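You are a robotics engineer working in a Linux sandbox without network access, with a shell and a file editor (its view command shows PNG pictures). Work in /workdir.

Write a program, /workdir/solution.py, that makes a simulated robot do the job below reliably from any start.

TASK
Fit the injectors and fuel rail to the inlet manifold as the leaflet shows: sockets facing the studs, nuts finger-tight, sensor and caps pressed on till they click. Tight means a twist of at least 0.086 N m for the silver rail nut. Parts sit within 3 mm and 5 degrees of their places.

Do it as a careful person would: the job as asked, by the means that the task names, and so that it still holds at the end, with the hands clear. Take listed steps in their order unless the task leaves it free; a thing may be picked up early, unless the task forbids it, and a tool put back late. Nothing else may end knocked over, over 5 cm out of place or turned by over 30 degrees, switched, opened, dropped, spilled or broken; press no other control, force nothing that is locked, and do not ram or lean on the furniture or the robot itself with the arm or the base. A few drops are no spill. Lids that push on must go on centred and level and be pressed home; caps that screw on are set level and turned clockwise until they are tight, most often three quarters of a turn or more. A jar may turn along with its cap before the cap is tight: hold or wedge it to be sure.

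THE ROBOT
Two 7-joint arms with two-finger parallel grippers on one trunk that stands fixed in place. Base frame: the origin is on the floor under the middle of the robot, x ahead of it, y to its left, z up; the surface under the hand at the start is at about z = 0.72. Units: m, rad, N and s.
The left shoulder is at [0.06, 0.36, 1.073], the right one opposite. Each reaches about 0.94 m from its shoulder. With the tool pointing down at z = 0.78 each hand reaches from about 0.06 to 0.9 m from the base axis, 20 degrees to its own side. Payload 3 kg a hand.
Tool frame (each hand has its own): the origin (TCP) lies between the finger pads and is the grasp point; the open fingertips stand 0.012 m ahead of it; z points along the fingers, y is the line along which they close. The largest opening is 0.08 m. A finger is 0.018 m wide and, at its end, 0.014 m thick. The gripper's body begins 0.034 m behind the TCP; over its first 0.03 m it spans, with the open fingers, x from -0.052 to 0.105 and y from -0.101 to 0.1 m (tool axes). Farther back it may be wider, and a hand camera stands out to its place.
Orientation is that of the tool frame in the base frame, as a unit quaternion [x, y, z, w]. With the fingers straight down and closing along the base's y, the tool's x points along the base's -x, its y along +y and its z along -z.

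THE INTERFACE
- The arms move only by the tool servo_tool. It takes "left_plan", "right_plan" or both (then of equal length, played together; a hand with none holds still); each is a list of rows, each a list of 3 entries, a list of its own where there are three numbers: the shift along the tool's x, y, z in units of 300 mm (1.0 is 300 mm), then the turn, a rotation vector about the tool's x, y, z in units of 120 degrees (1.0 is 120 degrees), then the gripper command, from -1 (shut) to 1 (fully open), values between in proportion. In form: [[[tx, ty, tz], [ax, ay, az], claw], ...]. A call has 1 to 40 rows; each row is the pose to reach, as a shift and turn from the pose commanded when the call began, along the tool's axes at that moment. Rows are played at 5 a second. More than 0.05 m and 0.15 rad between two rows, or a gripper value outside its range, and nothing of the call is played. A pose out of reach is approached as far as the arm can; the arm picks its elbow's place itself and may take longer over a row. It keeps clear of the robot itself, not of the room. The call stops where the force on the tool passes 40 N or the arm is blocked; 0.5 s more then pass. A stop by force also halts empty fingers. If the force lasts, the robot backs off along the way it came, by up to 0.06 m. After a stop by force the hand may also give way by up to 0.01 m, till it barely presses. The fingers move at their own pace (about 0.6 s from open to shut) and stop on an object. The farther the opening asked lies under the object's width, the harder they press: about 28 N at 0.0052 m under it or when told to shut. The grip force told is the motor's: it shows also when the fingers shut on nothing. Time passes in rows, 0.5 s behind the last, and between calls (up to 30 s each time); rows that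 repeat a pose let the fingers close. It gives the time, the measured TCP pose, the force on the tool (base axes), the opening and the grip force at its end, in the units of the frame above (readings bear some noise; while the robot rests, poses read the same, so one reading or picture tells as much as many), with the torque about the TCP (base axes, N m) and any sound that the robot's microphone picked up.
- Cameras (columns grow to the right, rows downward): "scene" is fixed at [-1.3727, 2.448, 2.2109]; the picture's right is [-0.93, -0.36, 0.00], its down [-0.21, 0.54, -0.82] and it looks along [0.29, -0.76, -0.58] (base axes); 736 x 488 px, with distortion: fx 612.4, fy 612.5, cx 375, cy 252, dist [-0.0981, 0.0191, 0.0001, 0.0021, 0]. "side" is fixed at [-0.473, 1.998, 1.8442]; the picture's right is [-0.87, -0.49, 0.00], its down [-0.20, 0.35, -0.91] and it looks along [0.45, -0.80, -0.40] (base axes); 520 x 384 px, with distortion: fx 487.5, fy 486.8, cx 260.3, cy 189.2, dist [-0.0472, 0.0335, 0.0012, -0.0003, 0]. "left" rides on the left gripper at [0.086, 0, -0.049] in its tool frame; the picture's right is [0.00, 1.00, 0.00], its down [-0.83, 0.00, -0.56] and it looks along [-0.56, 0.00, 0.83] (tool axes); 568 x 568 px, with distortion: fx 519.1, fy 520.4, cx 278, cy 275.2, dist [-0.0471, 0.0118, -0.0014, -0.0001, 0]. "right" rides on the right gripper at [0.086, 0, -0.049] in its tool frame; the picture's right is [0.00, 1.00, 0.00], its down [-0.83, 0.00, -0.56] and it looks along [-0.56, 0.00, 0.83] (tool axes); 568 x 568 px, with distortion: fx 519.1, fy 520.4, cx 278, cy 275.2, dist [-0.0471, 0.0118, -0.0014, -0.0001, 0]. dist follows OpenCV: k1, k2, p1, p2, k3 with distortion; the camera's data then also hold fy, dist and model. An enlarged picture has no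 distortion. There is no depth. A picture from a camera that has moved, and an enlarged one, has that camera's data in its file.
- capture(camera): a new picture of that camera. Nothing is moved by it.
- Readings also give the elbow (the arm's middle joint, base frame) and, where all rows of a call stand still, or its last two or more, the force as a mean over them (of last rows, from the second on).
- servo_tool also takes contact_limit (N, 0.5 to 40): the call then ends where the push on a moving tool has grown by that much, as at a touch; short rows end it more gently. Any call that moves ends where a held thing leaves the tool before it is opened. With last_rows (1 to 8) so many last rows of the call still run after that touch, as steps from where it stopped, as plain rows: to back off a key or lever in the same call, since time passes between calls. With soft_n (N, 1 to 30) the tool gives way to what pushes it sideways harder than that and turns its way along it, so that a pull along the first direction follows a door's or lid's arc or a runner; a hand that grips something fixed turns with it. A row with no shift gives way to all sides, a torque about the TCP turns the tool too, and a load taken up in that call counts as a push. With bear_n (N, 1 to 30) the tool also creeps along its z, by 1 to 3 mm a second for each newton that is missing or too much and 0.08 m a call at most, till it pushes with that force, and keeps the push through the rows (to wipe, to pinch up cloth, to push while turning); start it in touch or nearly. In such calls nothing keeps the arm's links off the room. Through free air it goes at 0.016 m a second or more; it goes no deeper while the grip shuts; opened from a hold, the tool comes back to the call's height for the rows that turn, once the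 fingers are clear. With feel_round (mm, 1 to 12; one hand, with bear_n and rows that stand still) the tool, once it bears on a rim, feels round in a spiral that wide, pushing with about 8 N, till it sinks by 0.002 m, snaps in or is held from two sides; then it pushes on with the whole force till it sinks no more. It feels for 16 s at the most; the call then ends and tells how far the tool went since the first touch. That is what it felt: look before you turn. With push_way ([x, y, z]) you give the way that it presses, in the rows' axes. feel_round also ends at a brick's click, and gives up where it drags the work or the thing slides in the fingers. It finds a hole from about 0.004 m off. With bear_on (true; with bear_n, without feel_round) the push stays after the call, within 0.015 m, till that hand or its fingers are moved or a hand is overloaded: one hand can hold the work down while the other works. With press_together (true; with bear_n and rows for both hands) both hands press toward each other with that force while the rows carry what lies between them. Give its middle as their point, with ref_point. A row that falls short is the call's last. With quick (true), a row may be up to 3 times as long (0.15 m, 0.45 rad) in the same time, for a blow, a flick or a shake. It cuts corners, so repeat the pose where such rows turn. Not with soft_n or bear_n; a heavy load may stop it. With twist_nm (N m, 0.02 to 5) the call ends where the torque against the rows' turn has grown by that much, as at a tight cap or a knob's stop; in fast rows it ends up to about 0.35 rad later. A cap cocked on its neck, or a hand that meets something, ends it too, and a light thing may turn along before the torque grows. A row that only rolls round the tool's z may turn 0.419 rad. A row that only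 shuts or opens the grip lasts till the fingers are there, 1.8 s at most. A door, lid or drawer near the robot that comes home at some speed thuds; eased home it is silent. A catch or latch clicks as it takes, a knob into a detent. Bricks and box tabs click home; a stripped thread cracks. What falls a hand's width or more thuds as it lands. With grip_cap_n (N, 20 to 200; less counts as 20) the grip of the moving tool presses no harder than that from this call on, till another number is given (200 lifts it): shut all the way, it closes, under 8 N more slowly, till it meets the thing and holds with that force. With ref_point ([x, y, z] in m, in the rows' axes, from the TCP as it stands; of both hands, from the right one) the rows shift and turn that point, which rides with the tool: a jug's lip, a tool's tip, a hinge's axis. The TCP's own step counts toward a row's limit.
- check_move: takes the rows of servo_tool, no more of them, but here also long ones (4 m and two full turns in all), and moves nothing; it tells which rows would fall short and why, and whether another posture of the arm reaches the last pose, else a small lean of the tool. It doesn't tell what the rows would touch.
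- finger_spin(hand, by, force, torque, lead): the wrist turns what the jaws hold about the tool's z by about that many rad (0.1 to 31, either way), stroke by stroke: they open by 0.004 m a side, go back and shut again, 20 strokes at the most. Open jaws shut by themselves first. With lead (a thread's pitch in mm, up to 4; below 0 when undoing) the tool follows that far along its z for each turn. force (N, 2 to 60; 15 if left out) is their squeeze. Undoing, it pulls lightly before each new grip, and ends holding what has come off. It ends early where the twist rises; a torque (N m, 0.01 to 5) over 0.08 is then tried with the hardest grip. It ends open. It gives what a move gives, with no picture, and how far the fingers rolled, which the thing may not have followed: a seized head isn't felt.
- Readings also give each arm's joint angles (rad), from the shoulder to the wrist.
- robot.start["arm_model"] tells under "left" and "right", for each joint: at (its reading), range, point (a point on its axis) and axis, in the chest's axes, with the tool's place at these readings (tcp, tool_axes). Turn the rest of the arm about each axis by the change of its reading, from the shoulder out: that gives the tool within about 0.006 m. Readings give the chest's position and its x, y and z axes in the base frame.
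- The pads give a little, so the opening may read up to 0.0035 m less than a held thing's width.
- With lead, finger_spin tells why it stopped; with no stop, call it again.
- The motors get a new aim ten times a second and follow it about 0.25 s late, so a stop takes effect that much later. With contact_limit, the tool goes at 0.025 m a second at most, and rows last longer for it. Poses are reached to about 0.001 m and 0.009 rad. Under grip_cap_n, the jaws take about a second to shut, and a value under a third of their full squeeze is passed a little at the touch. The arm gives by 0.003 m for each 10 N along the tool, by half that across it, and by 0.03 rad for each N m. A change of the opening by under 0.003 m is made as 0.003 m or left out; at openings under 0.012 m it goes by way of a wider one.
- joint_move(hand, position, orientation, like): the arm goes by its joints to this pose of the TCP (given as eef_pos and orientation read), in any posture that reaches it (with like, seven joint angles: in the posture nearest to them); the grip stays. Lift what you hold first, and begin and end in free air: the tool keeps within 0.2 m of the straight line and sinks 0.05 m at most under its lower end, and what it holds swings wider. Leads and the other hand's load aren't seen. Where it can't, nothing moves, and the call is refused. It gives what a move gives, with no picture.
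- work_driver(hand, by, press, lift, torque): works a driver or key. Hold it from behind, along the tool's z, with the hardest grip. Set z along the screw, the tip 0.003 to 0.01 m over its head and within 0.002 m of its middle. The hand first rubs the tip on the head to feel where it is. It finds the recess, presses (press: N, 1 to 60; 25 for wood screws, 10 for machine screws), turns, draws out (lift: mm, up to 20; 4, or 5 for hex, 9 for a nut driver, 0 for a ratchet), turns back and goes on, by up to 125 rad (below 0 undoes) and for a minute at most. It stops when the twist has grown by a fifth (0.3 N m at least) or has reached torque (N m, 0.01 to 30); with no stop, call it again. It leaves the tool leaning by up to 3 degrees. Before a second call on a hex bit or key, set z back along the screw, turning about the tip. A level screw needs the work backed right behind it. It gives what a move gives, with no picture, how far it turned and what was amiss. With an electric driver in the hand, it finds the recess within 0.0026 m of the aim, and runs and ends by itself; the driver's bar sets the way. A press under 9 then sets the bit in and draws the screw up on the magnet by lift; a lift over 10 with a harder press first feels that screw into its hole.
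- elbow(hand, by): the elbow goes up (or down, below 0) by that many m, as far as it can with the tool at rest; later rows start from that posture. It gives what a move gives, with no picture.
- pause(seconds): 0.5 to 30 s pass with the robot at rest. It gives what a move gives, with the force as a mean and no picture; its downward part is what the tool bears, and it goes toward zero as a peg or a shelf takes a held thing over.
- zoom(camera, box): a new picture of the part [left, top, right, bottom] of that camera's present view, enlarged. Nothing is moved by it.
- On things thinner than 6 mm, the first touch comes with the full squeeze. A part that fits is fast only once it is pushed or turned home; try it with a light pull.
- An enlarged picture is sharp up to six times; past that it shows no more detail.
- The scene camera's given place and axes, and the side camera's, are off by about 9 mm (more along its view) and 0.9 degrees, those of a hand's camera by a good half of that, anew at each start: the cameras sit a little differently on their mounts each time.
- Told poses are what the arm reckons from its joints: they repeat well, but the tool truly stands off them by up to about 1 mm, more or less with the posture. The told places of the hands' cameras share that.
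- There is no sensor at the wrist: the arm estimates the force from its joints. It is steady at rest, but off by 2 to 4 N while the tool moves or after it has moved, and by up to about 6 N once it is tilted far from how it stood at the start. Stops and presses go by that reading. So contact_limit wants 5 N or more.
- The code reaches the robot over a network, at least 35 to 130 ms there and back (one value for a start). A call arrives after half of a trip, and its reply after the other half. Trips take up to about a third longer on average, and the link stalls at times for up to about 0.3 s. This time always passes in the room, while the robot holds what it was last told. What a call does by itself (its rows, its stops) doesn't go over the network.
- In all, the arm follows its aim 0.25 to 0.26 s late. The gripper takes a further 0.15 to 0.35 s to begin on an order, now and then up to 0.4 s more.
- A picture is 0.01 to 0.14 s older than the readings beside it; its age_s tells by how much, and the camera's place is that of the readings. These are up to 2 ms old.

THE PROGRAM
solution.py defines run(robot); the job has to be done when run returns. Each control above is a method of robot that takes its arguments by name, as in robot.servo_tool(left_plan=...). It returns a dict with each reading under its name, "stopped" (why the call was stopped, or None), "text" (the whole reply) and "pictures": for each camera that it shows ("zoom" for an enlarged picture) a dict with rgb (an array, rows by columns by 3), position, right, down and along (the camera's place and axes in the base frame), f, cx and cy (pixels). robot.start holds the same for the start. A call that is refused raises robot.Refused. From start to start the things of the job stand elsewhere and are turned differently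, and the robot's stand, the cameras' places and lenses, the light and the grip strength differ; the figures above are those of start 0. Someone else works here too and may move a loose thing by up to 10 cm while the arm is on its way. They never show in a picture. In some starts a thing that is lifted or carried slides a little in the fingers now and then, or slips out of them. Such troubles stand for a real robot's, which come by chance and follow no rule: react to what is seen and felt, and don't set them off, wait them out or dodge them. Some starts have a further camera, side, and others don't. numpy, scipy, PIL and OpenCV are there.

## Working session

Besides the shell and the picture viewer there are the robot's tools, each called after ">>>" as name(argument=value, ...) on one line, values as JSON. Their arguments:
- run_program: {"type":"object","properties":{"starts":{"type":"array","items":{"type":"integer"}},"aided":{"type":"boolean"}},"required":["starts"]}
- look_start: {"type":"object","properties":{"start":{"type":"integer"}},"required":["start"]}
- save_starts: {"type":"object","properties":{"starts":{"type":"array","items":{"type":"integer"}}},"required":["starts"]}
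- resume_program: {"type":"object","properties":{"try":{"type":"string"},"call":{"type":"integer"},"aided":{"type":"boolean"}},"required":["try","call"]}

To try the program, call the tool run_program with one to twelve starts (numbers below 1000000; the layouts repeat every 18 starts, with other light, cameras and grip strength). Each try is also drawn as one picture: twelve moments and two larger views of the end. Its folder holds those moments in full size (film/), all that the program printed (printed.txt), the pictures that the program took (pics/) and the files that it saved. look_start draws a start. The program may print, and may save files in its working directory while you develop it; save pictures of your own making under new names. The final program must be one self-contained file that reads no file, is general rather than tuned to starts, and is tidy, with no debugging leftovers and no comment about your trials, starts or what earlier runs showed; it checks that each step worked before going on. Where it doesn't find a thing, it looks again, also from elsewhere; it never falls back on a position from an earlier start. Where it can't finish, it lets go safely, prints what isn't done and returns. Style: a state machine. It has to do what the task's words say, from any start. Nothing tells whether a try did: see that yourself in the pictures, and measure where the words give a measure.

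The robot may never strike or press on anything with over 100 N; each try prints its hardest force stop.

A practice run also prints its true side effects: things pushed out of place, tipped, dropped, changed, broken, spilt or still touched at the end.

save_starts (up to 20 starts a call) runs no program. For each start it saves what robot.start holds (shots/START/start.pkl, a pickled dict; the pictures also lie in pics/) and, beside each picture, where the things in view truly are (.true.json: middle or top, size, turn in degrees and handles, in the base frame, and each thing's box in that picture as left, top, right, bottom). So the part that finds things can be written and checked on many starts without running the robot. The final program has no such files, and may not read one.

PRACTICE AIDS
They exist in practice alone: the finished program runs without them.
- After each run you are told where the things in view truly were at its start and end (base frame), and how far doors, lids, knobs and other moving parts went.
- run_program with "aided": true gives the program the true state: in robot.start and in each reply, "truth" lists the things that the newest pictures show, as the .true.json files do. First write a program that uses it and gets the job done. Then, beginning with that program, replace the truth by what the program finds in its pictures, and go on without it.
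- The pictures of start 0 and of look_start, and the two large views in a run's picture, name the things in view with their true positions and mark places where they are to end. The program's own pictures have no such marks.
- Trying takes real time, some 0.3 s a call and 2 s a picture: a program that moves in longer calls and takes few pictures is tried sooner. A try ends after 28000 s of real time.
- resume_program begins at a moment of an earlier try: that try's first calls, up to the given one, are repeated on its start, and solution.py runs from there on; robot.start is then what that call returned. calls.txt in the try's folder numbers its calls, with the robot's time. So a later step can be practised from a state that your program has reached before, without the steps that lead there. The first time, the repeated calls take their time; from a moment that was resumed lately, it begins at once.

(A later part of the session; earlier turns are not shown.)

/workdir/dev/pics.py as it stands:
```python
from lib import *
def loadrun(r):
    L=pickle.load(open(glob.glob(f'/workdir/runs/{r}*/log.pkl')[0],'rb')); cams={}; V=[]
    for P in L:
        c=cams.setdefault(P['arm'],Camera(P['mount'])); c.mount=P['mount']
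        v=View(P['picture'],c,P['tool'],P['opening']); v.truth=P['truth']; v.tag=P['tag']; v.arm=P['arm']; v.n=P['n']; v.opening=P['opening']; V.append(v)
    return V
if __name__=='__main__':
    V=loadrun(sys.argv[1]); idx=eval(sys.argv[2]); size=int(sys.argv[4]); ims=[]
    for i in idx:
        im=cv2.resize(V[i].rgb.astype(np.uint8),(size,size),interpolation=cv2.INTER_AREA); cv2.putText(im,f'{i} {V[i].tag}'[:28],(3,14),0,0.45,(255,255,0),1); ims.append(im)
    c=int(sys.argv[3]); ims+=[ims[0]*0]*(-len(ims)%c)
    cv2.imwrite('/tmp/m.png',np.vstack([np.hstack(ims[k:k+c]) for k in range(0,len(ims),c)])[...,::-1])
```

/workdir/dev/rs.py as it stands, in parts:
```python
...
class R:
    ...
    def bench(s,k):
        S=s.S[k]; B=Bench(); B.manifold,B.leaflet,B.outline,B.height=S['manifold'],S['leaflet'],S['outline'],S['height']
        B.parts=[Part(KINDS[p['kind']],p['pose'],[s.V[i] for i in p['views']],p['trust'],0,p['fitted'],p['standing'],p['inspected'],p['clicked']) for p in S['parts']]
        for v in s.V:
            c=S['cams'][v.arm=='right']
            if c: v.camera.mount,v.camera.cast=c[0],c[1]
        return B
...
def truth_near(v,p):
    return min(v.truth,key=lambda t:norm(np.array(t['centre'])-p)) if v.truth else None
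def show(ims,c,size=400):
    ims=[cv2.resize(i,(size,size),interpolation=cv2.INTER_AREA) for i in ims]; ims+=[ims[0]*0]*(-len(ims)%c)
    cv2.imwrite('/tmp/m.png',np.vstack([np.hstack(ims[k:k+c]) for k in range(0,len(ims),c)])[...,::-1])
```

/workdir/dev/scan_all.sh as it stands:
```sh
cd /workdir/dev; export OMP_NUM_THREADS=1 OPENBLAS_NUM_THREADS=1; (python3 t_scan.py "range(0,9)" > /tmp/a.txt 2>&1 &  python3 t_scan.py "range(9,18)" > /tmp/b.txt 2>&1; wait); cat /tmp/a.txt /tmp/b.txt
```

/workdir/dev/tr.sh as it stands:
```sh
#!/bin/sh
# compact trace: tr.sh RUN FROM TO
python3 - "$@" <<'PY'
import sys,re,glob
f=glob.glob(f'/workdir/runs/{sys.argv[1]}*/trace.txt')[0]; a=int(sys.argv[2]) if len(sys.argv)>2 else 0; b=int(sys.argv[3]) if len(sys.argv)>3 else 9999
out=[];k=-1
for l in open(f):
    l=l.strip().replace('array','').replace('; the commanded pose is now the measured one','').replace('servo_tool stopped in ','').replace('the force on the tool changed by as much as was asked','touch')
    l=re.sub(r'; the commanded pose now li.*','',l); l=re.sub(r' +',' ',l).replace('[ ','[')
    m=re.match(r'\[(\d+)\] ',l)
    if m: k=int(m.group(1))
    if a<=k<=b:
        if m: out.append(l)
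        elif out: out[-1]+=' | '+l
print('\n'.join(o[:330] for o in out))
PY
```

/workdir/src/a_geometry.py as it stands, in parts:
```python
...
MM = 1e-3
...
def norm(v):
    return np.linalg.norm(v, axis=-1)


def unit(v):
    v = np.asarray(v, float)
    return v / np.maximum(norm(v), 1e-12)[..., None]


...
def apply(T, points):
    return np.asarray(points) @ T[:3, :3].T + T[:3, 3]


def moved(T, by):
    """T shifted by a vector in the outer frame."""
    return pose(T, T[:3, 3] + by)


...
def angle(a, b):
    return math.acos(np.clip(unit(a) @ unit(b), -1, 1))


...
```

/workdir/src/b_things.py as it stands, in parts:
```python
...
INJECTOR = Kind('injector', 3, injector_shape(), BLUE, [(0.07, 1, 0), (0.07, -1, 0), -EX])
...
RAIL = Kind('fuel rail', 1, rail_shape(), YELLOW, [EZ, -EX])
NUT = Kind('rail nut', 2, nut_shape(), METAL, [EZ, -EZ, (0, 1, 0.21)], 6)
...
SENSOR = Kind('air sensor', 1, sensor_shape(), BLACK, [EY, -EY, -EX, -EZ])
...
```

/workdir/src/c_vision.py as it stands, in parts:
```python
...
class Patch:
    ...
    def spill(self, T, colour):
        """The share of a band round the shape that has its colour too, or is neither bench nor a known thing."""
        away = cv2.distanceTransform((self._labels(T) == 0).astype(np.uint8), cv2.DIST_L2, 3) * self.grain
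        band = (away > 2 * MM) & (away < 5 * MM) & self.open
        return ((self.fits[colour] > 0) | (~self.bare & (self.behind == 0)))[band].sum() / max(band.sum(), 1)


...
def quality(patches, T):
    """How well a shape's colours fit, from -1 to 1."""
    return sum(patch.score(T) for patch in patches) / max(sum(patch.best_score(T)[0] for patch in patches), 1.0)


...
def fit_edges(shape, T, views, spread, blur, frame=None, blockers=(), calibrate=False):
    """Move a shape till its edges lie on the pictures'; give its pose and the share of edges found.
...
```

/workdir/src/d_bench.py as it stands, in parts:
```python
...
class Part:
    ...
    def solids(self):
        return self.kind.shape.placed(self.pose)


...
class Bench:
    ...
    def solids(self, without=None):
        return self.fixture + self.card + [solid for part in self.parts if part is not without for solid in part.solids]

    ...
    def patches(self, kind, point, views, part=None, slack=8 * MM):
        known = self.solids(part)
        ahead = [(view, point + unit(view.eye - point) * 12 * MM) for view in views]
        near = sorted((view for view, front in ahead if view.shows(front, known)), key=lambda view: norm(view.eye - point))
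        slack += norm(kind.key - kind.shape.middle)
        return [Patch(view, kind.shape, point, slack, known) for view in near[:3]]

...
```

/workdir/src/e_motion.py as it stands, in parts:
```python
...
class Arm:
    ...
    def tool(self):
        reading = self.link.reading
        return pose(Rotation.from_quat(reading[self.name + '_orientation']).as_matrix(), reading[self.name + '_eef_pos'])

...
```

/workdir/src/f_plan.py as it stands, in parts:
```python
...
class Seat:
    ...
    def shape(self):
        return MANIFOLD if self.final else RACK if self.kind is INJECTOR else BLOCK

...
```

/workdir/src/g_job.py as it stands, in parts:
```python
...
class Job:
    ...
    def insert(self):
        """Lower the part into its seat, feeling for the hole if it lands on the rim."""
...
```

>>> run_program(starts=[37,39,40,43,46,49,50,52], aided=true)

```text
start 37: the program ran to its end; ended at 987 s after 393 calls; force stops 0; side effects: none; picture: runs/017_start37/film.png
truly, at the start (base frame, m): injector seal middle [0.734, 0.302, 0.726], turned 134.0 degrees; fuel injector middle [0.478, 0.269, 0.728], turned -31.0 degrees; injector seal middle [0.77, 0.23, 0.726], turned 174.0 degrees; fuel injector middle [0.732, 0.143, 0.728], turned 41.0 degrees; injector seal middle [0.442, 0.183, 0.726], turned -57.0 degrees; fuel injector middle [0.409, 0.107, 0.728], turned -75.0 degrees; rail spacer middle [0.54, -0.415, 0.735], turned -35.0 degrees; rail spacer middle [0.49, 0.057, 0.735], turned -137.0 degrees; fuel rail middle [0.673, -0.227, 0.74], turned 131.0 degrees; silver rail nut middle [0.537, -0.35, 0.725], turned 153.0 degrees; silver rail nut middle [0.475, -0.169, 0.725], turned -27.0 degrees; air sensor middle [0.397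, 0.342, 0.731], turned 21.0 degrees; yellow vacuum cap middle [0.609, -0.432, 0.728], turned -168.0 degrees; red valve cap middle [0.531, 0.186, 0.728], turned -86.0 degrees; leaflet middle [0.903, 0.039, 0.853], turned -88.0 degrees
truly, at the end (base frame, m): injector seal middle [0.578, -0.098, 0.782], turned 99.0 degrees; fuel injector middle [0.572, -0.02, 0.804], turned -90.0 degrees; injector seal middle [0.578, 0.058, 0.782], turned -172.0 degrees; fuel injector middle [0.572, -0.098, 0.804], turned -90.0 degrees; fuel injector middle [0.571, 0.058, 0.804], turned -90.0 degrees; rail spacer middle [0.538, -0.059, 0.843], turned -39.0 degrees; rail spacer middle [0.538, 0.02, 0.843], turned -125.0 degrees; fuel rail middle [0.558, -0.009, 0.854], turned -90.0 degrees; air sensor middle [0.646, 0.04, 0.802], turned -90.0 degrees
The job is done.

start 39: the program ran to its end; ended at 988 s after 396 calls; force stops 0; side effects: none; picture: runs/017_start39/film.png
truly, at the start (base frame, m): fuel injector middle [0.451, 0.308, 0.728], turned -15.0 degrees; injector seal middle [0.674, 0.313, 0.726], turned 12.0 degrees; fuel injector middle [0.731, 0.321, 0.728], turned 33.0 degrees; injector seal middle [0.712, 0.421, 0.726], turned -113.0 degrees; fuel injector middle [0.464, 0.198, 0.728], turned -164.0 degrees; rail spacer middle [0.576, -0.16, 0.735], turned 30.0 degrees; rail spacer middle [0.724, 0.168, 0.735], turned -23.0 degrees; fuel rail middle [0.741, -0.119, 0.74], turned 94.0 degrees; silver rail nut middle [0.666, -0.195, 0.725], turned -78.0 degrees; silver rail nut middle [0.664, -0.093, 0.725], turned 61.0 degrees; air sensor middle [0.543, 0.278, 0.731], turned 17.0 degrees; yellow vacuum cap middle [0.579, -0.279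, 0.728], turned -20.0 degrees; leaflet middle [0.896, -0.004, 0.853], turned -91.0 degrees
truly, at the end (base frame, m): fuel injector middle [0.571, 0.158, 0.804], turned -90.0 degrees; injector seal middle [0.578, 0.08, 0.782], turned 44.0 degrees; fuel injector middle [0.571, 0.08, 0.804], turned -90.0 degrees; injector seal middle [0.578, 0.002, 0.782], turned 176.0 degrees; rail spacer middle [0.538, 0.119, 0.843], turned -30.0 degrees; fuel rail middle [0.558, 0.091, 0.854], turned -90.0 degrees; air sensor middle [0.646, 0.14, 0.802], turned -90.0 degrees
Trouble in insert: the injector does not go in
The job is done.

start 40: the program ran to its end; ended at 974 s after 392 calls; force stops 0; side effects: none; picture: runs/017_start40/film.png
truly, at the start (base frame, m): injector seal middle [0.503, 0.64, 0.726], turned -172.0 degrees; fuel injector middle [0.361, 0.405, 0.728], turned -176.0 degrees; injector seal middle [0.504, 0.547, 0.726], turned -74.0 degrees; fuel injector middle [0.588, 0.335, 0.728], turned -90.0 degrees; injector seal middle [0.73, 0.463, 0.726], turned -143.0 degrees; fuel injector middle [0.435, 0.199, 0.728], turned 2.0 degrees; rail spacer middle [0.668, 0.016, 0.735], turned -82.0 degrees; rail spacer middle [0.473, -0.002, 0.735], turned 48.0 degrees; fuel rail middle [0.724, -0.177, 0.74], turned 75.0 degrees; silver rail nut middle [0.566, -0.085, 0.725], turned 177.0 degrees; silver rail nut middle [0.508, -0.166, 0.725], turned -168.0 degrees; air sensor middle [0.369, 0.288, 0.731], turned 157.0 degrees; yellow vacuum cap middle [0.608, -0.294, 0.728], turned -26.0 degrees; red valve cap middle [0.444, 0.543, 0.728], turned -14.0 degrees
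truly, at the end (base frame, m): injector seal middle [0.578, 0.18, 0.782], turned -166.0 degrees; fuel injector middle [0.571, 0.18, 0.804], turned -90.0 degrees; injector seal middle [0.578, 0.258, 0.782], turned -59.0 degrees; fuel injector middle [0.571, 0.102, 0.804], turned -90.0 degrees; injector seal middle [0.578, 0.102, 0.782], turned 122.0 degrees; fuel injector middle [0.571, 0.258, 0.804], turned -90.0 degrees; fuel rail middle [0.558, 0.191, 0.854], turned -90.0 degrees; air sensor middle [0.646, 0.24, 0.802], turned -90.0 degrees; red valve cap middle [0.578, 0.092, 0.871], turned -15.0 degrees
Trouble in approach: there is no free way
Trouble in approach: there is no free way
Trouble in approach: there is no free way
Trouble in approach: there is no free way
The job is done.

start 43: the program ran to its end; ended at 1031 s after 481 calls; force stops 0; side effects: none; picture: runs/017_start43/film.png
truly, at the start (base frame, m): injector seal middle [0.452, 0.114, 0.726], turned -170.0 degrees; fuel injector middle [0.658, 0.191, 0.728], turned -81.0 degrees; injector seal middle [0.64, 0.522, 0.726], turned 14.0 degrees; fuel injector middle [0.553, 0.406, 0.728], turned 9.0 degrees; injector seal middle [0.506, 0.152, 0.726], turned -112.0 degrees; fuel injector middle [0.608, -0.092, 0.734], turned -57.0 degrees; rail spacer middle [0.555, 0.193, 0.735], turned -131.0 degrees; rail spacer middle [0.446, 0.055, 0.735], turned 11.0 degrees; fuel rail middle [0.6, -0.238, 0.74], turned 146.0 degrees; silver rail nut middle [0.759, -0.221, 0.725], turned -113.0 degrees; silver rail nut middle [0.652, -0.411, 0.725], turned 63.0 degrees; air sensor middle [0.742, 0.377, 0.731], turned 117.0 degrees; yellow vacuum cap middle [0.482, -0.016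, 0.728], turned 114.0 degrees; red valve cap middle [0.511, 0.384, 0.728], turned 130.0 degrees
truly, at the end (base frame, m): fuel injector middle [0.621, -0.048, 0.804], turned -90.0 degrees; injector seal middle [0.628, 0.03, 0.782], turned 14.0 degrees; fuel injector middle [0.621, 0.108, 0.804], turned -90.0 degrees; injector seal middle [0.628, 0.108, 0.782], turned -91.0 degrees; fuel injector middle [0.621, 0.03, 0.804], turned -90.0 degrees; rail spacer middle [0.588, 0.069, 0.843], turned -122.0 degrees; rail spacer middle [0.588, -0.01, 0.843], turned 9.0 degrees; fuel rail middle [0.608, 0.041, 0.854], turned -90.0 degrees; silver rail nut middle [0.588, -0.009, 0.868], turned -134.0 degrees; silver rail nut middle [0.652, -0.411, 0.725], turned 63.0 degrees; air sensor middle [0.742, 0.377, 0.731], turned 117.0 degrees; yellow vacuum cap middle [0.482, -0.016, 0.728], turned 114.0 degrees; red valve cap middle [0.511, 0.384, 0.728], turned 130.0 degrees
Trouble in carry: stopped in row 3 (left hand): the held thing left the tool; the commanded pose is now the measured one
No rail nut is to be seen
No rail nut is to be seen
No rail nut is to be seen
No rail nut is to be seen
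Not done: 1 x rail nut, 1 x red cap, 1 x yellow cap, 1 x air sensor

start 46: the program ran to its end; ended at 993 s after 393 calls; force stops 0; side effects: none; picture: runs/017_start46/film.png
truly, at the start (base frame, m): injector seal middle [0.711, 0.132, 0.726], turned 138.0 degrees; fuel injector middle [0.559, 0.265, 0.728], turned 174.0 degrees; injector seal middle [0.723, 0.187, 0.726], turned -75.0 degrees; fuel injector middle [0.67, 0.503, 0.728], turned -179.0 degrees; injector seal middle [0.716, 0.262, 0.726], turned -150.0 degrees; fuel injector middle [0.609, 0.183, 0.728], turned -87.0 degrees; rail spacer middle [0.515, -0.273, 0.735], turned 108.0 degrees; rail spacer middle [0.433, -0.126, 0.735], turned -142.0 degrees; fuel rail middle [0.608, -0.249, 0.74], turned -90.0 degrees; silver rail nut middle [0.768, -0.267, 0.725], turned -43.0 degrees; silver rail nut middle [0.749, -0.211, 0.725], turned 170.0 degrees; air sensor middle [0.435, 0.115, 0.731], turned -51.0 degrees; yellow vacuum cap middle [0.452, -0.182, 0.728], turned -93.0 degrees; leaflet middle [0.894, 0.151, 0.853], turned -81.0 degrees
truly, at the end (base frame, m): injector seal middle [0.578, 0.108, 0.782], turned 151.0 degrees; fuel injector middle [0.571, 0.03, 0.804], turned -89.0 degrees; injector seal middle [0.578, 0.03, 0.782], turned -79.0 degrees; fuel injector middle [0.571, 0.108, 0.804], turned -90.0 degrees; injector seal middle [0.578, -0.048, 0.782], turned 172.0 degrees; fuel injector middle [0.571, -0.048, 0.804], turned -90.0 degrees; rail spacer middle [0.538, 0.07, 0.843], turned 112.0 degrees; rail spacer middle [0.537, -0.01, 0.843], turned -148.0 degrees; fuel rail middle [0.558, 0.042, 0.854], turned -90.0 degrees; silver rail nut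 middle [0.538, 0.069, 0.868], turned -60.0 degrees; air sensor middle [0.646, 0.09, 0.802], turned -90.0 degrees; yellow vacuum cap middle [0.653, -0.03, 0.801], turned -120.0 degrees
The job is done.

start 49: the program ran to its end; ended at 1006 s after 395 calls; force stops 0; side effects: none; picture: runs/017_start49/film.png
truly, at the start (base frame, m): injector seal middle [0.434, 0.448, 0.726], turned 19.0 degrees; fuel injector middle [0.687, 0.6, 0.728], turned -89.0 degrees; injector seal middle [0.658, 0.354, 0.726], turned -168.0 degrees; fuel injector middle [0.48, 0.598, 0.728], turned 47.0 degrees; injector seal middle [0.386, 0.336, 0.726], turned -147.0 degrees; fuel injector middle [0.465, 0.137, 0.728], turned 62.0 degrees; rail spacer middle [0.626, -0.037, 0.735], turned 7.0 degrees; rail spacer middle [0.417, 0.063, 0.735], turned -46.0 degrees; fuel rail middle [0.744, -0.266, 0.74], turned 5.0 degrees; silver rail nut middle [0.459, -0.229, 0.725], turned -9.0 degrees; silver rail nut middle [0.795, -0.152, 0.725], turned 125.0 degrees; air sensor middle [0.557, 0.405, 0.731], turned 113.0 degrees; yellow vacuum cap middle [0.5, -0.154, 0.728], turned -114.0 degrees; red valve cap middle [0.696, 0.38, 0.728], turned 14.0 degrees
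truly, at the end (base frame, m): injector seal middle [0.578, 0.052, 0.782], turned -1.0 degrees; fuel injector middle [0.571, 0.208, 0.804], turned -90.0 degrees; injector seal middle [0.578, 0.13, 0.782], turned 171.0 degrees; fuel injector middle [0.571, 0.131, 0.804], turned -90.0 degrees; injector seal middle [0.577, 0.208, 0.782], turned -125.0 degrees; fuel injector middle [0.571, 0.052, 0.804], turned -90.0 degrees; rail spacer middle [0.538, 0.169, 0.843], turned 22.0 degrees; rail spacer middle [0.538, 0.091, 0.843], turned -56.0 degrees; fuel rail middle [0.558, 0.141, 0.854], turned -90.0 degrees; air sensor middle [0.646, 0.19, 0.802], turned -90.0 degrees; red valve cap middle [0.578, 0.042, 0.871], turned 7.0 degrees
The job is done.

start 50: the program ran to its end; ended at 1074 s after 584 calls; force stops 0; side effects: none; picture: runs/017_start50/film.png
truly, at the start (base frame, m): fuel injector middle [0.667, 0.285, 0.728], turned -84.0 degrees; injector seal middle [0.683, 0.583, 0.726], turned 42.0 degrees; fuel injector middle [0.493, 0.261, 0.728], turned 82.0 degrees; injector seal middle [0.885, 0.451, 0.726], turned -50.0 degrees; fuel injector middle [0.487, 0.095, 0.728], turned 40.0 degrees; rail spacer middle [0.634, -0.091, 0.735], turned -41.0 degrees; rail spacer middle [0.765, 0.056, 0.735], turned -114.0 degrees; fuel rail middle [0.755, -0.198, 0.74], turned 108.0 degrees; silver rail nut middle [0.66, -0.329, 0.725], turned 151.0 degrees; air sensor middle [0.807, 0.552, 0.731], turned -34.0 degrees
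truly, at the end (base frame, m): fuel injector middle [0.621, 0.052, 0.804], turned -90.0 degrees; injector seal middle [0.628, 0.052, 0.782], turned -39.0 degrees; fuel injector middle [0.621, 0.13, 0.804], turned -90.0 degrees; injector seal middle [0.627, 0.208, 0.782], turned -179.0 degrees; fuel injector middle [0.621, 0.208, 0.804], turned -90.0 degrees; rail spacer middle [0.588, 0.169, 0.843], turned -98.0 degrees; fuel rail middle [0.771, -0.194, 0.732], turned 108.0 degrees; silver rail nut middle [0.521, -0.325, 0.725], turned -66.0 degrees; silver rail nut middle [0.66, -0.329, 0.725], turned 151.0 degrees; air sensor middle [0.807, 0.552, 0.731], turned -34.0 degrees
Trouble in pick: the grip on the seal is wrong
Trouble in carry: the fuel rail has slipped out
No fuel rail is to be seen
No fuel rail is to be seen
No fuel rail is to be seen
No fuel rail is to be seen
Not done: 1 x fuel rail, 2 x rail nut, 1 x red cap, 1 x yellow cap, 1 x air sensor

start 52: the program ran to its end; ended at 1021 s after 549 calls; force stops 0; side effects: none; picture: runs/017_start52/film.png
truly, at the start (base frame, m): injector seal middle [0.516, 0.035, 0.726], turned -66.0 degrees; fuel injector middle [0.681, 0.604, 0.728], turned -1.0 degrees; injector seal middle [0.791, 0.427, 0.726], turned 145.0 degrees; fuel injector middle [0.553, 0.412, 0.728], turned 96.0 degrees; injector seal middle [0.585, 0.357, 0.726], turned -157.0 degrees; fuel injector middle [0.557, 0.51, 0.728], turned 59.0 degrees; rail spacer middle [0.383, 0.026, 0.735], turned 137.0 degrees; rail spacer middle [0.67, -0.359, 0.735], turned -120.0 degrees; fuel rail middle [0.719, -0.213, 0.74], turned -97.0 degrees; air sensor middle [0.754, 0.489, 0.731], turned -136.0 degrees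; yellow vacuum cap middle [0.571, -0.145, 0.728], turned -74.0 degrees; red valve cap middle [0.535, 0.089, 0.728], turned 57.0 degrees
truly, at the end (base frame, m): injector seal middle [0.628, 0.002, 0.782], turned -88.0 degrees; fuel injector middle [0.621, 0.158, 0.804], turned -90.0 degrees; injector seal middle [0.628, 0.158, 0.782], turned -166.0 degrees; fuel injector middle [0.621, 0.08, 0.804], turned -90.0 degrees; injector seal middle [0.628, 0.08, 0.782], turned -154.0 degrees; fuel injector middle [0.621, 0.002, 0.804], turned -90.0 degrees; rail spacer middle [0.587, 0.119, 0.843], turned 135.0 degrees; fuel rail middle [0.609, 0.091, 0.854], turned -90.0 degrees; air sensor middle [0.754, 0.489, 0.731], turned -136.0 degrees; red valve cap middle [0.535, 0.089, 0.728], turned 57.0 degrees
Trouble in approach: there is no free way
No rail nut is to be seen
No rail nut is to be seen
No rail nut is to be seen
No rail nut is to be seen
Not done: 2 x rail nut, 1 x red cap, 1 x yellow cap, 1 x air sensor
```

```bash
cd /workdir; sort -k2 -n /tmp/mem.txt | tail -1; pkill -f 'seq 1 400'; for r in 43 50 52; do echo == $r; dev/tr.sh 017_start$r 0 999 | tail -22 | head -16| cut -c1-250; done
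```

```text
18:05:55 3111 1.85 17
== 43
[104] t505 c283 p72 check | near_seat 1 fuel rail (([0.2, 0.2, -0. ]), ([-0.3, 0.8, 0.1]))
[105] t505 c284 p73 choose | r rail nut at [23 -442 7] -> SEAT c1.4 th0 pick0 tip3 w13+14
[106] t505 c284 p73 approach | refit None
[107] t510 c286 p74 search | missing {}
[108] t513 c288 p75 choose | r rail nut at [130 -252 6] -> SEAT c1.4 th0 pick0 tip3 w13+14
[109] t513 c288 p75 approach | refit (([0.8, 0.9, 0.5]), '5 deg', 'trust 0.39') | r rail nut at [131 -251 7] -> SEAT c1.3 th0 pick0 tip3 w13+14
[110] t516 c290 p76 pick
[111] t524 c295 p76 carry | in_hand truth-guess [-0.6 0.6 0.4] truth-fit [-0. 0.7 -0.5] tilt 0 fit 0 yaw -120.0 | slide [-0.5 -0.2 0.9] [-0. -0. 0.] drift [0.2 -0.7 0.3] open 12.4
[112] t528 c297 p77 insert | 299 row 4 (right hand): touch; the commanded pose now l | left 7.5
[113] t531 c299 p77 tighten | 304 finger_spin the twist at the wrist rose to the torque asked for | 306 finger_spin the twist at the wrist rose to the torque asked for
[114] t701 c306 p77 release
[115] t704 c308 p77 check | near_seat 1 rail nut (([-0.3, -0.2, 1. ]), ([0.2, 0.1, 15.9]))
[116] t704 c309 p78 choose | r rail nut at [24 -442 7] -> SEAT c1.4 th0 pick0 tip3 w13+14
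[117] t704 c309 p78 approach | refit None
[118] t707 c311 p79 search | missing {'rail nut': 1} | cpu 11.6
[119] t798 c357 p100 choose
== 50
[104] t477 c274 p69 recover
[105] t480 c276 p70 search | missing {} | cpu 8.3
[106] t515 c294 p78 choose
[107] t515 c294 p78 inspect | refit (([0.2, -0.4, -0. ]), '1 deg', 'trust 0.02')
[108] t524 c298 p80 search | missing {} | cpu 8.4
[109] t559 c316 p88 choose
[110] t559 c316 p88 inspect | refit (([0.2, -1.3, -0.8]), '0 deg', 'trust 0.03')
[111] t567 c320 p90 search | missing {} | cpu 18.6
[112] t656 c364 p110 choose | r fuel rail at [124 -319 20] -> SEAT c1.2 th0 pick0 tip15 w19+14
[113] t656 c364 p110 approach | refit (([-1.6, 4.2, 0. ]), '2 deg', 'trust 0.01')
[114] t659 c366 p111 search | missing {} | cpu 16.9
[115] t743 c408 p130 choose | r fuel rail at [124 -319 20] -> SEAT c1.2 th0 pick0 tip15 w19+14
[116] t743 c408 p130 approach | refit (([-3.5, 5.9, 0.1]), '0 deg', 'trust 0.06') | r fuel rail at [120 -313 20] -> SEAT c1.0 th0 pick0 tip15 w19+14
[117] t748 c410 p131 approach | refit (([-0.1, -0.2, 0.1]), '0 deg', 'trust 0.05')
[118] t749 c412 p132 search | missing {'fuel rail': 1} | cpu 15.8
[119] t839 c458 p153 choose
== 52
[91] t422 c244 p64 choose | l rail nut at [-171 -116 7] -> SEAT c1.5 th0 pick0 tip3 w13+14
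[92] t422 c244 p64 approach | refit (([-0.1, -0.4, 0.5]), '4 deg', 'trust -0.26')
[93] t424 c246 p65 search | missing {}
[94] t448 c260 p72 choose | l rail nut at [-108 -131 7] -> SEAT c1.6 th0 pick0 tip3 w13+14
[95] t448 c260 p72 approach | refit (([0.6, 0.2, 0.5]), '0 deg', 'trust -0.19')
[96] t452 c262 p73 search | missing {}
[97] t460 c265 p74 choose | l rail nut at [-108 -130 7] -> SEAT c1.6 th0 pick0 tip3 w13+14
[98] t460 c265 p74 approach | refit (([0.7, -0.2, 0.5]), '2 deg', 'trust -0.34')
[99] t468 c268 p75 search | missing {'rail nut': 1} | cpu 20.4
[100] t575 c317 p96 choose
[101] t575 c317 p96 inspect | refit (([2.4, 1.6, 0. ]), '55 deg', 'trust 0.01')
[102] t584 c322 p98 search | missing {'rail nut': 1} | cpu 18.1
[103] t674 c369 p119 choose
[104] t674 c369 p119 inspect | refit (([2.7, 1.5, -0. ]), '54 deg', 'trust 0.01')
[105] t683 c374 p121 search | missing {'rail nut': 2} | cpu 15.8
[106] t773 c421 p142 choose
```

```bash
cd /workdir/dev && cat > /tmp/t.py <<'EOF'
import sys; sys.path.insert(0,'/workdir/dev')
from rs import *
ims=[]
for run,idx in (('017_start43',(73,75,78)),('017_start52',(64,72,74)),('017_start50',(78,110))):
    V=loadrun(run)
    for i in idx:
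        im=V[i].rgb.astype(np.uint8).copy(); cv2.putText(im,f'{run[-2:]} {i} {V[i].tag}',(3,24),0,0.8,(255,255,0),2); ims.append(im)
        if run[-2:]=='50': print([t for t in V[i].truth if t['name']=='fuel rail'])
show(ims,4,330)
EOF
python3 /tmp/t.py; free -m
```

```text
[{'name': 'fuel rail', 'centre': [0.771, -0.194, 0.732], 'size': [0.222, 0.061, 0.04], 'yaw': 108.0, 'tilt': 32, 'foot_top_z': [0.699, 0.765]}]
[{'name': 'fuel rail', 'centre': [0.771, -0.194, 0.732], 'size': [0.222, 0.061, 0.04], 'yaw': 108.0, 'tilt': 32, 'foot_top_z': [0.699, 0.765]}]
               total        used        free      shared  buff/cache   available
Mem:            3984         558        2365          13        1302        3425
Swap:              0           0           0
```

View /tmp/m.png

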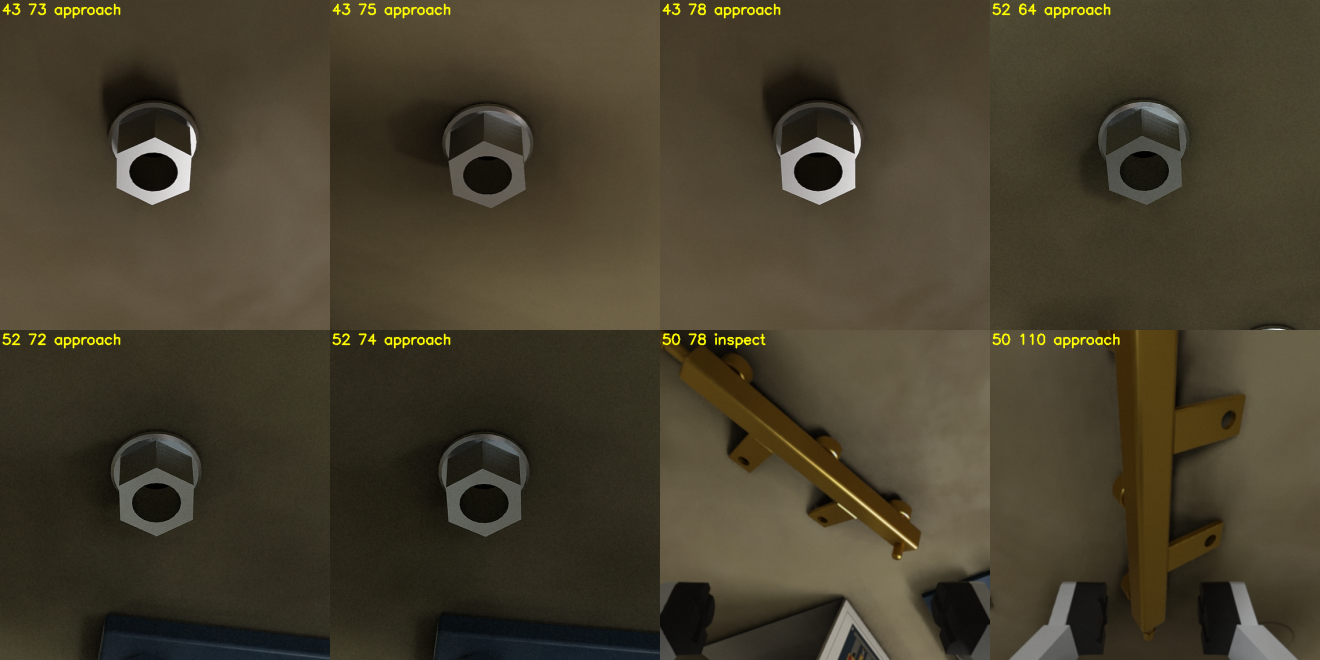

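```bash
cd /workdir/dev && cat > /tmp/t.py <<'EOF'
import sys; sys.path.insert(0,'/workdir/dev')
from rs import *
from scipy.spatial import ConvexHull
for K in (RAIL,INJECTOR,SENSOR,NUT):
    S=K.shape.solids; vol=np.array([s.half.prod()*(8 if s.radii is None else 2*np.pi) for s in S]); com=(vol[:,None]*[s.centre[:3,3] for s in S]).sum(0)/vol.sum()
    P=K.shape.corners; rng=np.random.default_rng(0); res=[]
    for u in unit(rng.normal(size=(400,3))):
        h=lambda u:((com-P)@u).max(); step=0.05
        while step>0.002:
            c=unit(u+step*rng.normal(size=(40,3))); v=((com-P)@c.T).max(0)
            if v.min()<h(u)-1e-9: u=c[v.argmin()]
            else: step/=1.5
        for r in res:
            if angle(r[0],u)<0.1: r[1]+=1; break
        else: res.append([u,1,h(u)])
    print(K.name,com*1e3,[(r[0].round(2).tolist(),r[1],round(r[2]*1e3,1)) for r in sorted(res,key=lambda r:-r[1]) if r[1]>3])
rows={}
for run in sorted(glob.glob('/workdir/runs/017*')):
    r=R(run.split('/')[-1])
    for k,S in enumerate(r.S[:-1]):
        if S['state']!='approach' or r.S[k+1]['pics']==S['pics']: continue
        B=r.bench(k); part=B.parts[S['hop']['part']]; v=r.V[r.S[k+1]['pics']-1]; K=part.kind
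        t=truth_near(v,apply(part.pose,K.shape.middle)); there=t is not None and norm(t['centre']-apply(part.pose,K.shape.middle))<0.012
        P=B.patches(K,part.point,[v],part)
        if not P: print('no patch',run,k); continue
        for name,T0 in (('true' if there else 'gone',part.pose),('false',moved(part.pose,v.tool[:3,1]*(0.004 if K.shape.radius<.02 else .006)))):
            T,found=fit_edges(K.shape,T0,[v],(2,2,0.3,0,0,30 if K is NUT else 6) if name!='false' else (.1,.1,.1,0,0,1),1.5*MM,blockers=B.solids(part))
            rows.setdefault((K.name,name),[]).append((found,quality(P,T),P[0].spill(T,K.colour)))
    del r
for key,x in sorted(rows.items()):
    x=np.array(x); print(key,len(x),'found',np.percentile(x[:,0],(0,10,50,100)),'q',np.percentile(x[:,1],(0,10,50,100)),'spill',np.percentile(x[:,2],(50,90,100)))
EOF
python3 /tmp/t.py
```

```text
fuel rail [-2.26  0.95 17.77] [([-0.99, 0.0, -0.11], 136, np.float64(11.9)), ([-0.0, -0.07, -1.0], 95, np.float64(16.2)), ([0.47, 0.0, 0.88], 71, np.float64(19.6)), ([-0.0, -0.0, 1.0], 62, np.float64(17.8)), ([-0.16, -0.06, -0.98], 7, np.float64(17.2)), ([-0.96, -0.0, -0.27], 5, np.float64(13.1)), ([-0.54, -0.04, -0.84], 5, np.float64(17.8)), ([-0.88, -0.01, -0.48], 4, np.float64(14.8))]
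injector [-2.08  0.   45.74] [([0.09, -1.0, 0.0], 140, np.float64(8.3)), ([0.09, 1.0, 0.0], 138, np.float64(8.3)), ([0.95, 0.0, 0.32], 38, np.float64(16.7)), ([-0.98, 0.2, -0.0], 24, np.float64(10.4)), ([-0.98, -0.2, 0.0], 24, np.float64(10.4)), ([-0.83, 0.56, -0.0], 14, np.float64(10.1)), ([-0.83, -0.56, -0.0], 13, np.float64(10.1))]
air sensor [-3.23  0.   18.65] [([0.0, 1.0, -0.0], 117, np.float64(10.2)), ([-0.0, -1.0, 0.0], 111, np.float64(10.2)), ([-0.0, 0.0, -1.0], 77, np.float64(9.6)), ([-1.0, -0.0, 0.0], 65, np.float64(14.4)), ([0.64, -0.0, 0.76], 20, np.float64(15.4)), ([-0.93, 0.0, 0.36], 5, np.float64(15.2))]
rail nut [0.   0.   5.65] [([-0.0, 0.0, 1.0], 90, np.float64(5.7)), ([-0.0, 0.0, -1.0], 73, np.float64(5.4)), ([0.0, -0.98, -0.21], 45, np.float64(7.5)), ([-0.85, -0.49, -0.2], 44, np.float64(7.4)), ([0.0, 0.98, -0.21], 42, np.float64(7.5)), ([-0.85, 0.49, -0.2], 42, np.float64(7.4)), ([0.85, 0.49, -0.2], 31, np.float64(7.4)), ([0.85, -0.49, -0.2], 24, np.float64(7.4)), ([-0.55, 0.83, -0.09], 5, np.float64(7.9))]
('air sensor', 'false') 13 found [0.01 0.03 0.09 0.15] q [0.06 0.2  0.28 0.45] spill [0.25 0.29 0.3 ]
('air sensor', 'true') 13 found [0.53 0.55 0.67 0.87] q [0.58 0.66 0.78 0.9 ] spill [0.03 0.13 0.18]
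('fuel rail', 'false') 11 found [0.06 0.09 0.14 0.21] q [0.31 0.31 0.46 0.62] spill [0.37 0.47 0.61]
('fuel rail', 'true') 11 found [0.21 0.21 0.64 0.7 ] q [0.61 0.67 0.8  0.88] spill [0.1  0.39 0.4 ]
('injector', 'false') 58 found [0.03 0.04 0.09 0.24] q [-0.36 -0.31 -0.11  0.46] spill [0.17 0.32 0.57]
('injector', 'true') 58 found [0.43 0.47 0.56 0.64] q [0.27 0.33 0.46 0.59] spill [0.01 0.06 0.37]
('rail nut', 'false') 19 found [0.06 0.07 0.09 0.17] q [-0.18 -0.07 -0.02  0.21] spill [0.16 0.61 0.7 ]
('rail nut', 'true') 19 found [0.62 0.69 0.73 0.78] q [0.14 0.23 0.32 0.57] spill [0.04 0.58 0.63]
('red cap', 'false') 5 found [0.05 0.05 0.06 0.07] q [0.2  0.2  0.32 0.39] spill [0.16 0.21 0.21]
('red cap', 'true') 5 found [0.53 0.57 0.62 0.68] q [0.9  0.9  0.91 0.93] spill [0.   0.01 0.01]
('seal', 'false') 32 found [0.   0.06 0.09 0.15] q [-1.    0.19  0.34  0.45] spill [0.18 0.32 0.35]
('seal', 'gone') 1 found [0. 0. 0. 0.] q [-1. -1. -1. -1.] spill [0. 0. 0.]
('seal', 'true') 31 found [0.75 0.78 0.82 0.88] q [0.51 0.69 0.83 0.92] spill [0.01 0.2  0.26]
('spacer', 'false') 16 found [0.04 0.06 0.09 0.14] q [0.24 0.27 0.35 0.4 ] spill [0.17 0.32 0.47]
('spacer', 'true') 16 found [0.68 0.69 0.73 0.82] q [0.74 0.75 0.79 0.87] spill [0.05 0.18 0.3 ]
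('yellow cap', 'false') 5 found [0.04 0.04 0.06 0.11] q [0.32 0.33 0.44 0.5 ] spill [0.17 0.23 0.24]
('yellow cap', 'true') 5 found [0.63 0.63 0.66 0.68] q [0.98 0.98 0.99 1.  ] spill [0.04 0.11 0.11]
```

```bash
cd /workdir && for r in 37 39 40 43 46 49 50 52; do echo == $r; dev/tr.sh 017_start$r 0 999 > /tmp/tr$r.txt; grep -E 'TROUBLE|REFUSED|refit None|near_seat [3-9]|replan' /tmp/tr$r.txt | grep -v 'rail nut at' | cut -c1-230 | head -12; done; grep -h review /tmp/tr37.txt /tmp/tr40.txt | cut -c1-400
```

```text
== 37
== 39
[27] t168 c90 p27 insert | 92 row 6 (left hand): touch | 93 row 1 (left hand): touch | 94 row 6 (left hand): it sank and bears again, or is held from two sides; the commanded pose is now th | 95 row 1 (left hand): touch | TROUBLE 
[29] t185 c96 p27 replan | l injector at [32 272 100] -> holder(35, 325) c5.4 th80 pick11 tip55 w30+14
== 40
[27] t157 c88 p27 replan | l injector at [-179 -301 23] -> spot[0.45 -0.12] c8.2 th90 pick11 tip56 w12+14
[45] t215 c123 p33 approach | TROUBLE there is no free way
[61] t280 c155 p39 approach | TROUBLE there is no free way
[64] t289 c158 p40 approach | TROUBLE there is no free way
[67] t292 c161 p41 approach | TROUBLE there is no free way
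== 43
[27] t176 c92 p27 replan | l injector at [-228 -152 26] -> spot[0.45 -0.12] c8.2 th90 pick11 tip56 w12+14
[47] t262 c140 p36 carry | 141 row 3 (left hand): the held thing left the tool | TROUBLE stopped in row 3 (left hand): the held thing left the tool
[106] t505 c284 p73 approach | refit None
[117] t704 c309 p78 approach | refit None
== 46
[27] t166 c90 p27 replan | l injector at [-178 -30 26] -> spot[0.44 0.03] c8.2 th90 pick12 tip56 w12+14
== 49
[3] t54 c36 p16 approach | refit None
[81] t393 c217 p50 check | near_seat 1 spacer (([0.1, -0.5, -1.5]), ([-0.6, -0.3, -0. ])) | near_seat 3 spacer (([0.4, 0. , 0.2]), ([-0.1, -0. , -0. ]))
[106] t826 c294 p73 check | near_seat 1 rail nut (([-0.6, 0.4, 1.2]), ([-0.2, -0.1, 14.4])) | near_seat 3 rail nut (([0.3, 0.2, -0.1]), ([0.1, -0. , 14. ]))
[139] t978 c375 p88 check | near_seat 1 air sensor (([-0.7, 0.2, -1.1]), ([-0. , 0.8, 0.5])) | near_seat 3 air sensor (([-0.8, -0.2, 1.1]), ([-0.1, -0.1, 0.6]))
== 50
[11] t96 c51 p20 pick | TROUBLE the grip on the seal is wrong
[90] t419 c231 p50 check | near_seat 1 spacer (([1.3, -0.3, -1.1]), ([-0. , 0.1, 0.1])) | near_seat 3 spacer (([1. , -0.1, -0.2]), ([-0.1, -0.1, -0. ]))
[103] t477 c274 p69 carry | TROUBLE the fuel rail has slipped out
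== 52
[17] t120 c68 p22 approach | TROUBLE there is no free way
[85] t420 c226 p50 review | near_seat 2 injector (([0.9, 0.5, -0.4]), ([-0.1, -0.4, 0. ])) | near_seat 2 injector (([1. , 0.6, -0.5]), ([0.4, 0.1, 0.8])) | near_seat 2 injector (([0.4, 0.1, -0.2]), ([0.3, 0.3, 0.1])) | near_seat 2 spacer (([0.1, 0.9, 0.1]), ([0. , -0.1, -0. ])) | near_seat 2 spacer (([0. , 1.2, -0.8]), ([-0.3, 0
[143] t969 c378 p84 review | near_seat 2 rail nut (([0.5, 0.4, -0.5]), ([1.3, 0.1, -16.7])) | near_seat 2 rail nut (([0.2, 0.1, 0.1]), ([1. , -0.9, 42.9])) | near_seat 2 red cap (([0.7, 0.6, -0.3]), ([-0.4, -0.6, -0. ])) | near_seat 2 yellow cap (([0.8, 0.2, 0.2]), ([-0.3, -1.5, -0. ])) | near_seat 2 air sensor (([0.2, 0.2, -0.9
[103] t425 c238 p55 review | near_seat 2 injector (([0.1, 0.3, -0.4]), ([-0.2, -0.1, 0.3])) | near_seat 2 injector (([-0. , 0.1, -0. ]), ([0.1, -0.2, 0.2])) | near_seat 2 injector (([0.2, 0.4, 0.1]), ([0.1, 0. , 0.6])) | near_seat 2 spacer (([0.6, 0.7, -0.7]), ([-0.1, -0.1, -0. ])) | near_seat 2 spacer (([0.1, 0.8, -0.2]), ([0.1
[155] t957 c377 p87 review | near_seat 2 rail nut (([0.5, 0.4, -0.6]), ([1.2, -0.1, 0.2])) | near_seat 2 rail nut (([0.1, -0.2, 0.5]), ([1.2, -0.3, 28.7])) | near_seat 2 red cap (([-0.1, 0.1, -0.3]), ([0.1, 0.3, -0. ])) | near_seat 2 yellow cap (([0.6, 0.2, -0.1]), ([-0.3, -0.6, 0. ])) | near_seat 2 air sensor (([0.3, 0.1, -0.7]
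```

```bash
cd /workdir && sed -n '25,29p;44,48p;60,70p' /tmp/tr40.txt | cut -c1-330; echo; sed -n '25,31p' /tmp/tr39.txt | cut -c1-300; echo; sed -n '45,52p' /tmp/tr43.txt | cut -c1-300; echo; sed -n '10,14p;102,104p' /tmp/tr50.txt | cut -c1-250; sed -n '17,20p' /tmp/tr52.txt| cut -c1-250; grep -h 'review' /tmp/tr39.txt | cut -c1-50; grep -c joint_move runs/017*/calls.txt
```

```text
[24] t134 c79 p25 approach | refit (([-0. , -0.4, 0.1]), '0 deg', 'trust 0.51') | l injector at [-3 148 9] -> spot[0.45 -0.12] c2.6 th90 pick11 tip56 w12+14
[25] t144 c81 p26 pick
[26] t151 c86 p26 carry | in_hand truth-guess [-0.4 0.3 0. ] truth-fit [-0. 1.4 -0.8] tilt 90 fit 90 yaw -89.0 | slide [-0.6 0.2 -2.1] [-0.2 13.6 -0.3] drift [0. 0. 0.] open 11.3
[27] t157 c88 p27 replan | l injector at [-179 -301 23] -> spot[0.45 -0.12] c8.2 th90 pick11 tip56 w12+14
[28] t157 c88 p27 carry | in_hand truth-guess [0.6 1.4 -0.4] truth-fit [0.7 1.2 -0.6] tilt 90 fit 90 yaw 86.0 | slide [-0.3 0.2 0.1] [0. 0.1 -0.1] drift [0. 0. 0.] open 11.3
[43] t215 c122 p32 check | near_seat 1 injector (([-0.2, -0. , 0.3]), ([0.1, -0.4, 0.3]))
[44] t215 c123 p33 choose | l injector at [-135 7 9] -> holder(35, 215) c7.8 th80 pick11 tip55 w30+14
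[45] t215 c123 p33 approach | TROUBLE there is no free way
[46] t225 c125 p33 recover
[47] t225 c126 p34 choose | l injector at [-225 238 9] -> holder(35, 215) c6.4 th80 pick11 tip55 w30+14
[59] t280 c154 p38 check | near_seat 1 injector (([-0.2, -0.2, -0.2]), ([0. , -0.2, 0.1]))
[60] t280 c155 p39 choose | l injector at [-135 7 9] -> holder(35, 215) c7.8 th80 pick11 tip55 w30+14
[61] t280 c155 p39 approach | TROUBLE there is no free way
[62] t289 c157 p39 recover
[63] t289 c158 p40 choose | l injector at [-135 7 9] -> holder(35, 215) c10.0 th80 pick11 tip55 w30+14
[64] t289 c158 p40 approach | TROUBLE there is no free way
[65] t292 c160 p40 recover
[66] t292 c161 p41 choose | l injector at [-135 7 9] -> SEAT c10.2 th80 pick11 tip55 w30+14
[67] t292 c161 p41 approach | TROUBLE there is no free way
[68] t299 c163 p41 recover
[69] t299 c164 p42 choose | r injector at [-135 7 9] -> spot[0.4 0.17] c11.6 th90 pick11 tip56 w12+14

[24] t144 c81 p25 approach | refit (([0.6, -0.6, 0.6]), '0 deg', 'trust 0.18') | l injector at [-123 127 9] -> holder(35, 270) c3.3 th80 pick11 tip55 w30+14
[25] t153 c83 p26 pick
[26] t161 c88 p26 carry | in_hand truth-guess [-0.1 -0.2 0.4] truth-fit [0.3 -0.5 0.1] tilt 0 fit 1 yaw -30.0 | slide [-0.3 0. 0.6] [0.2 -0.2 -0.2] drift [0.2 -0.4 -1. ] open 29.3
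[27] t168 c90 p27 insert | 92 row 6 (left hand): touch | 93 row 1 (left hand): touch | 94 row 6 (left hand): it sank and bears again, or is held from two sides; the commanded pose is now th | 95 row 1 (left hand): touch | TROUBLE the injector does not go in
[28] t183 c95 p27 recover
[29] t185 c96 p27 replan | l injector at [32 272 100] -> holder(35, 325) c5.4 th80 pick11 tip55 w30+14
[30] t185 c96 p27 carry | in_hand truth-guess [0.7 -0.2 0. ] truth-fit [-0.1 0.4 -0.2] tilt 2 fit 2 yaw -31.0 | slide [0.1 0.1 -0.4] [0.9 -2.2 -0.1] drift [-0.1 -0.2 -0.1] open 29.3

[44] t238 c129 p33 choose | l injector at [-27 -135 14] -> holder(35, 325) c7.3 th70 pick27 tip37 w17+8
[45] t238 c129 p33 approach | refit (([-0.1, 0.6, 0.8]), '2 deg', 'trust 0.27') | l injector at [-27 -134 15] -> holder(35, 325) c3.8 th70 pick26 tip37 w17+14
[46] t253 c135 p36 pick
[47] t262 c140 p36 carry | 141 row 3 (left hand): the held thing left the tool | TROUBLE stopped in row 3 (left hand): the held thing left the tool
[48] t263 c141 p36 recover
[49] t266 c143 p37 search | missing {}
[50] t275 c146 p38 choose | r injector at [65 -164 11] -> spot[0.45 -0.12] c11.0 th105 pick15 tip34 w17+14
[51] t275 c146 p38 approach | refit (([1.6, -0.5, -1.2]), '1 deg', 'trust 0.58') | r injector at [67 -165 9] -> spot[0.45 -0.12] c2.1 th105 pick16 tip34 w17+14

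[9] t90 c49 p19 choose | l seal at [-179 199 6] -> SEAT c4.0 th0 pick0 tip7 w19+14
[10] t90 c49 p19 approach | refit (([0.7, -0.4, 0. ]), '2 deg', 'trust 0.85') | l seal at [-179 199 6] -> SEAT c3.8 th0 pick0 tip7 w19+14
[11] t96 c51 p20 pick | TROUBLE the grip on the seal is wrong
[12] t104 c56 p20 recover
[13] t106 c58 p21 choose | l seal at [-140 260 6] -> SEAT c3.8 th0 pick0 tip7 w19+14
[101] t460 c266 p68 approach | refit (([0.5, 0.1, 2.2]), '0 deg', 'trust 0.83') | r fuel rail at [106 -325 20] -> SEAT c1.0 th0 pick0 tip15 w19+14
[102] t470 c269 p69 pick | 274 row 8 (right hand): the held thing left the tool
[103] t477 c274 p69 carry | TROUBLE the fuel rail has slipped out
[16] t120 c68 p22 choose | l seal at [164 348 7] -> SEAT c3.2 th0 pick0 tip7 w19+14
[17] t120 c68 p22 approach | TROUBLE there is no free way
[18] t124 c70 p22 recover
[19] t124 c71 p23 choose | l seal at [164 348 7] -> SEAT c3.5 th0 pick0 tip7 w19+14
[83] t378 c211 p48 review | near_seat 2 injector (
[147] t970 c381 p84 review | near_seat 2 rail nut 
runs/017_start37/calls.txt:4
runs/017_start39/calls.txt:4
runs/017_start40/calls.txt:5
runs/017_start43/calls.txt:2
runs/017_start46/calls.txt:5
runs/017_start49/calls.txt:4
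runs/017_start50/calls.txt:2
runs/017_start52/calls.txt:8
```

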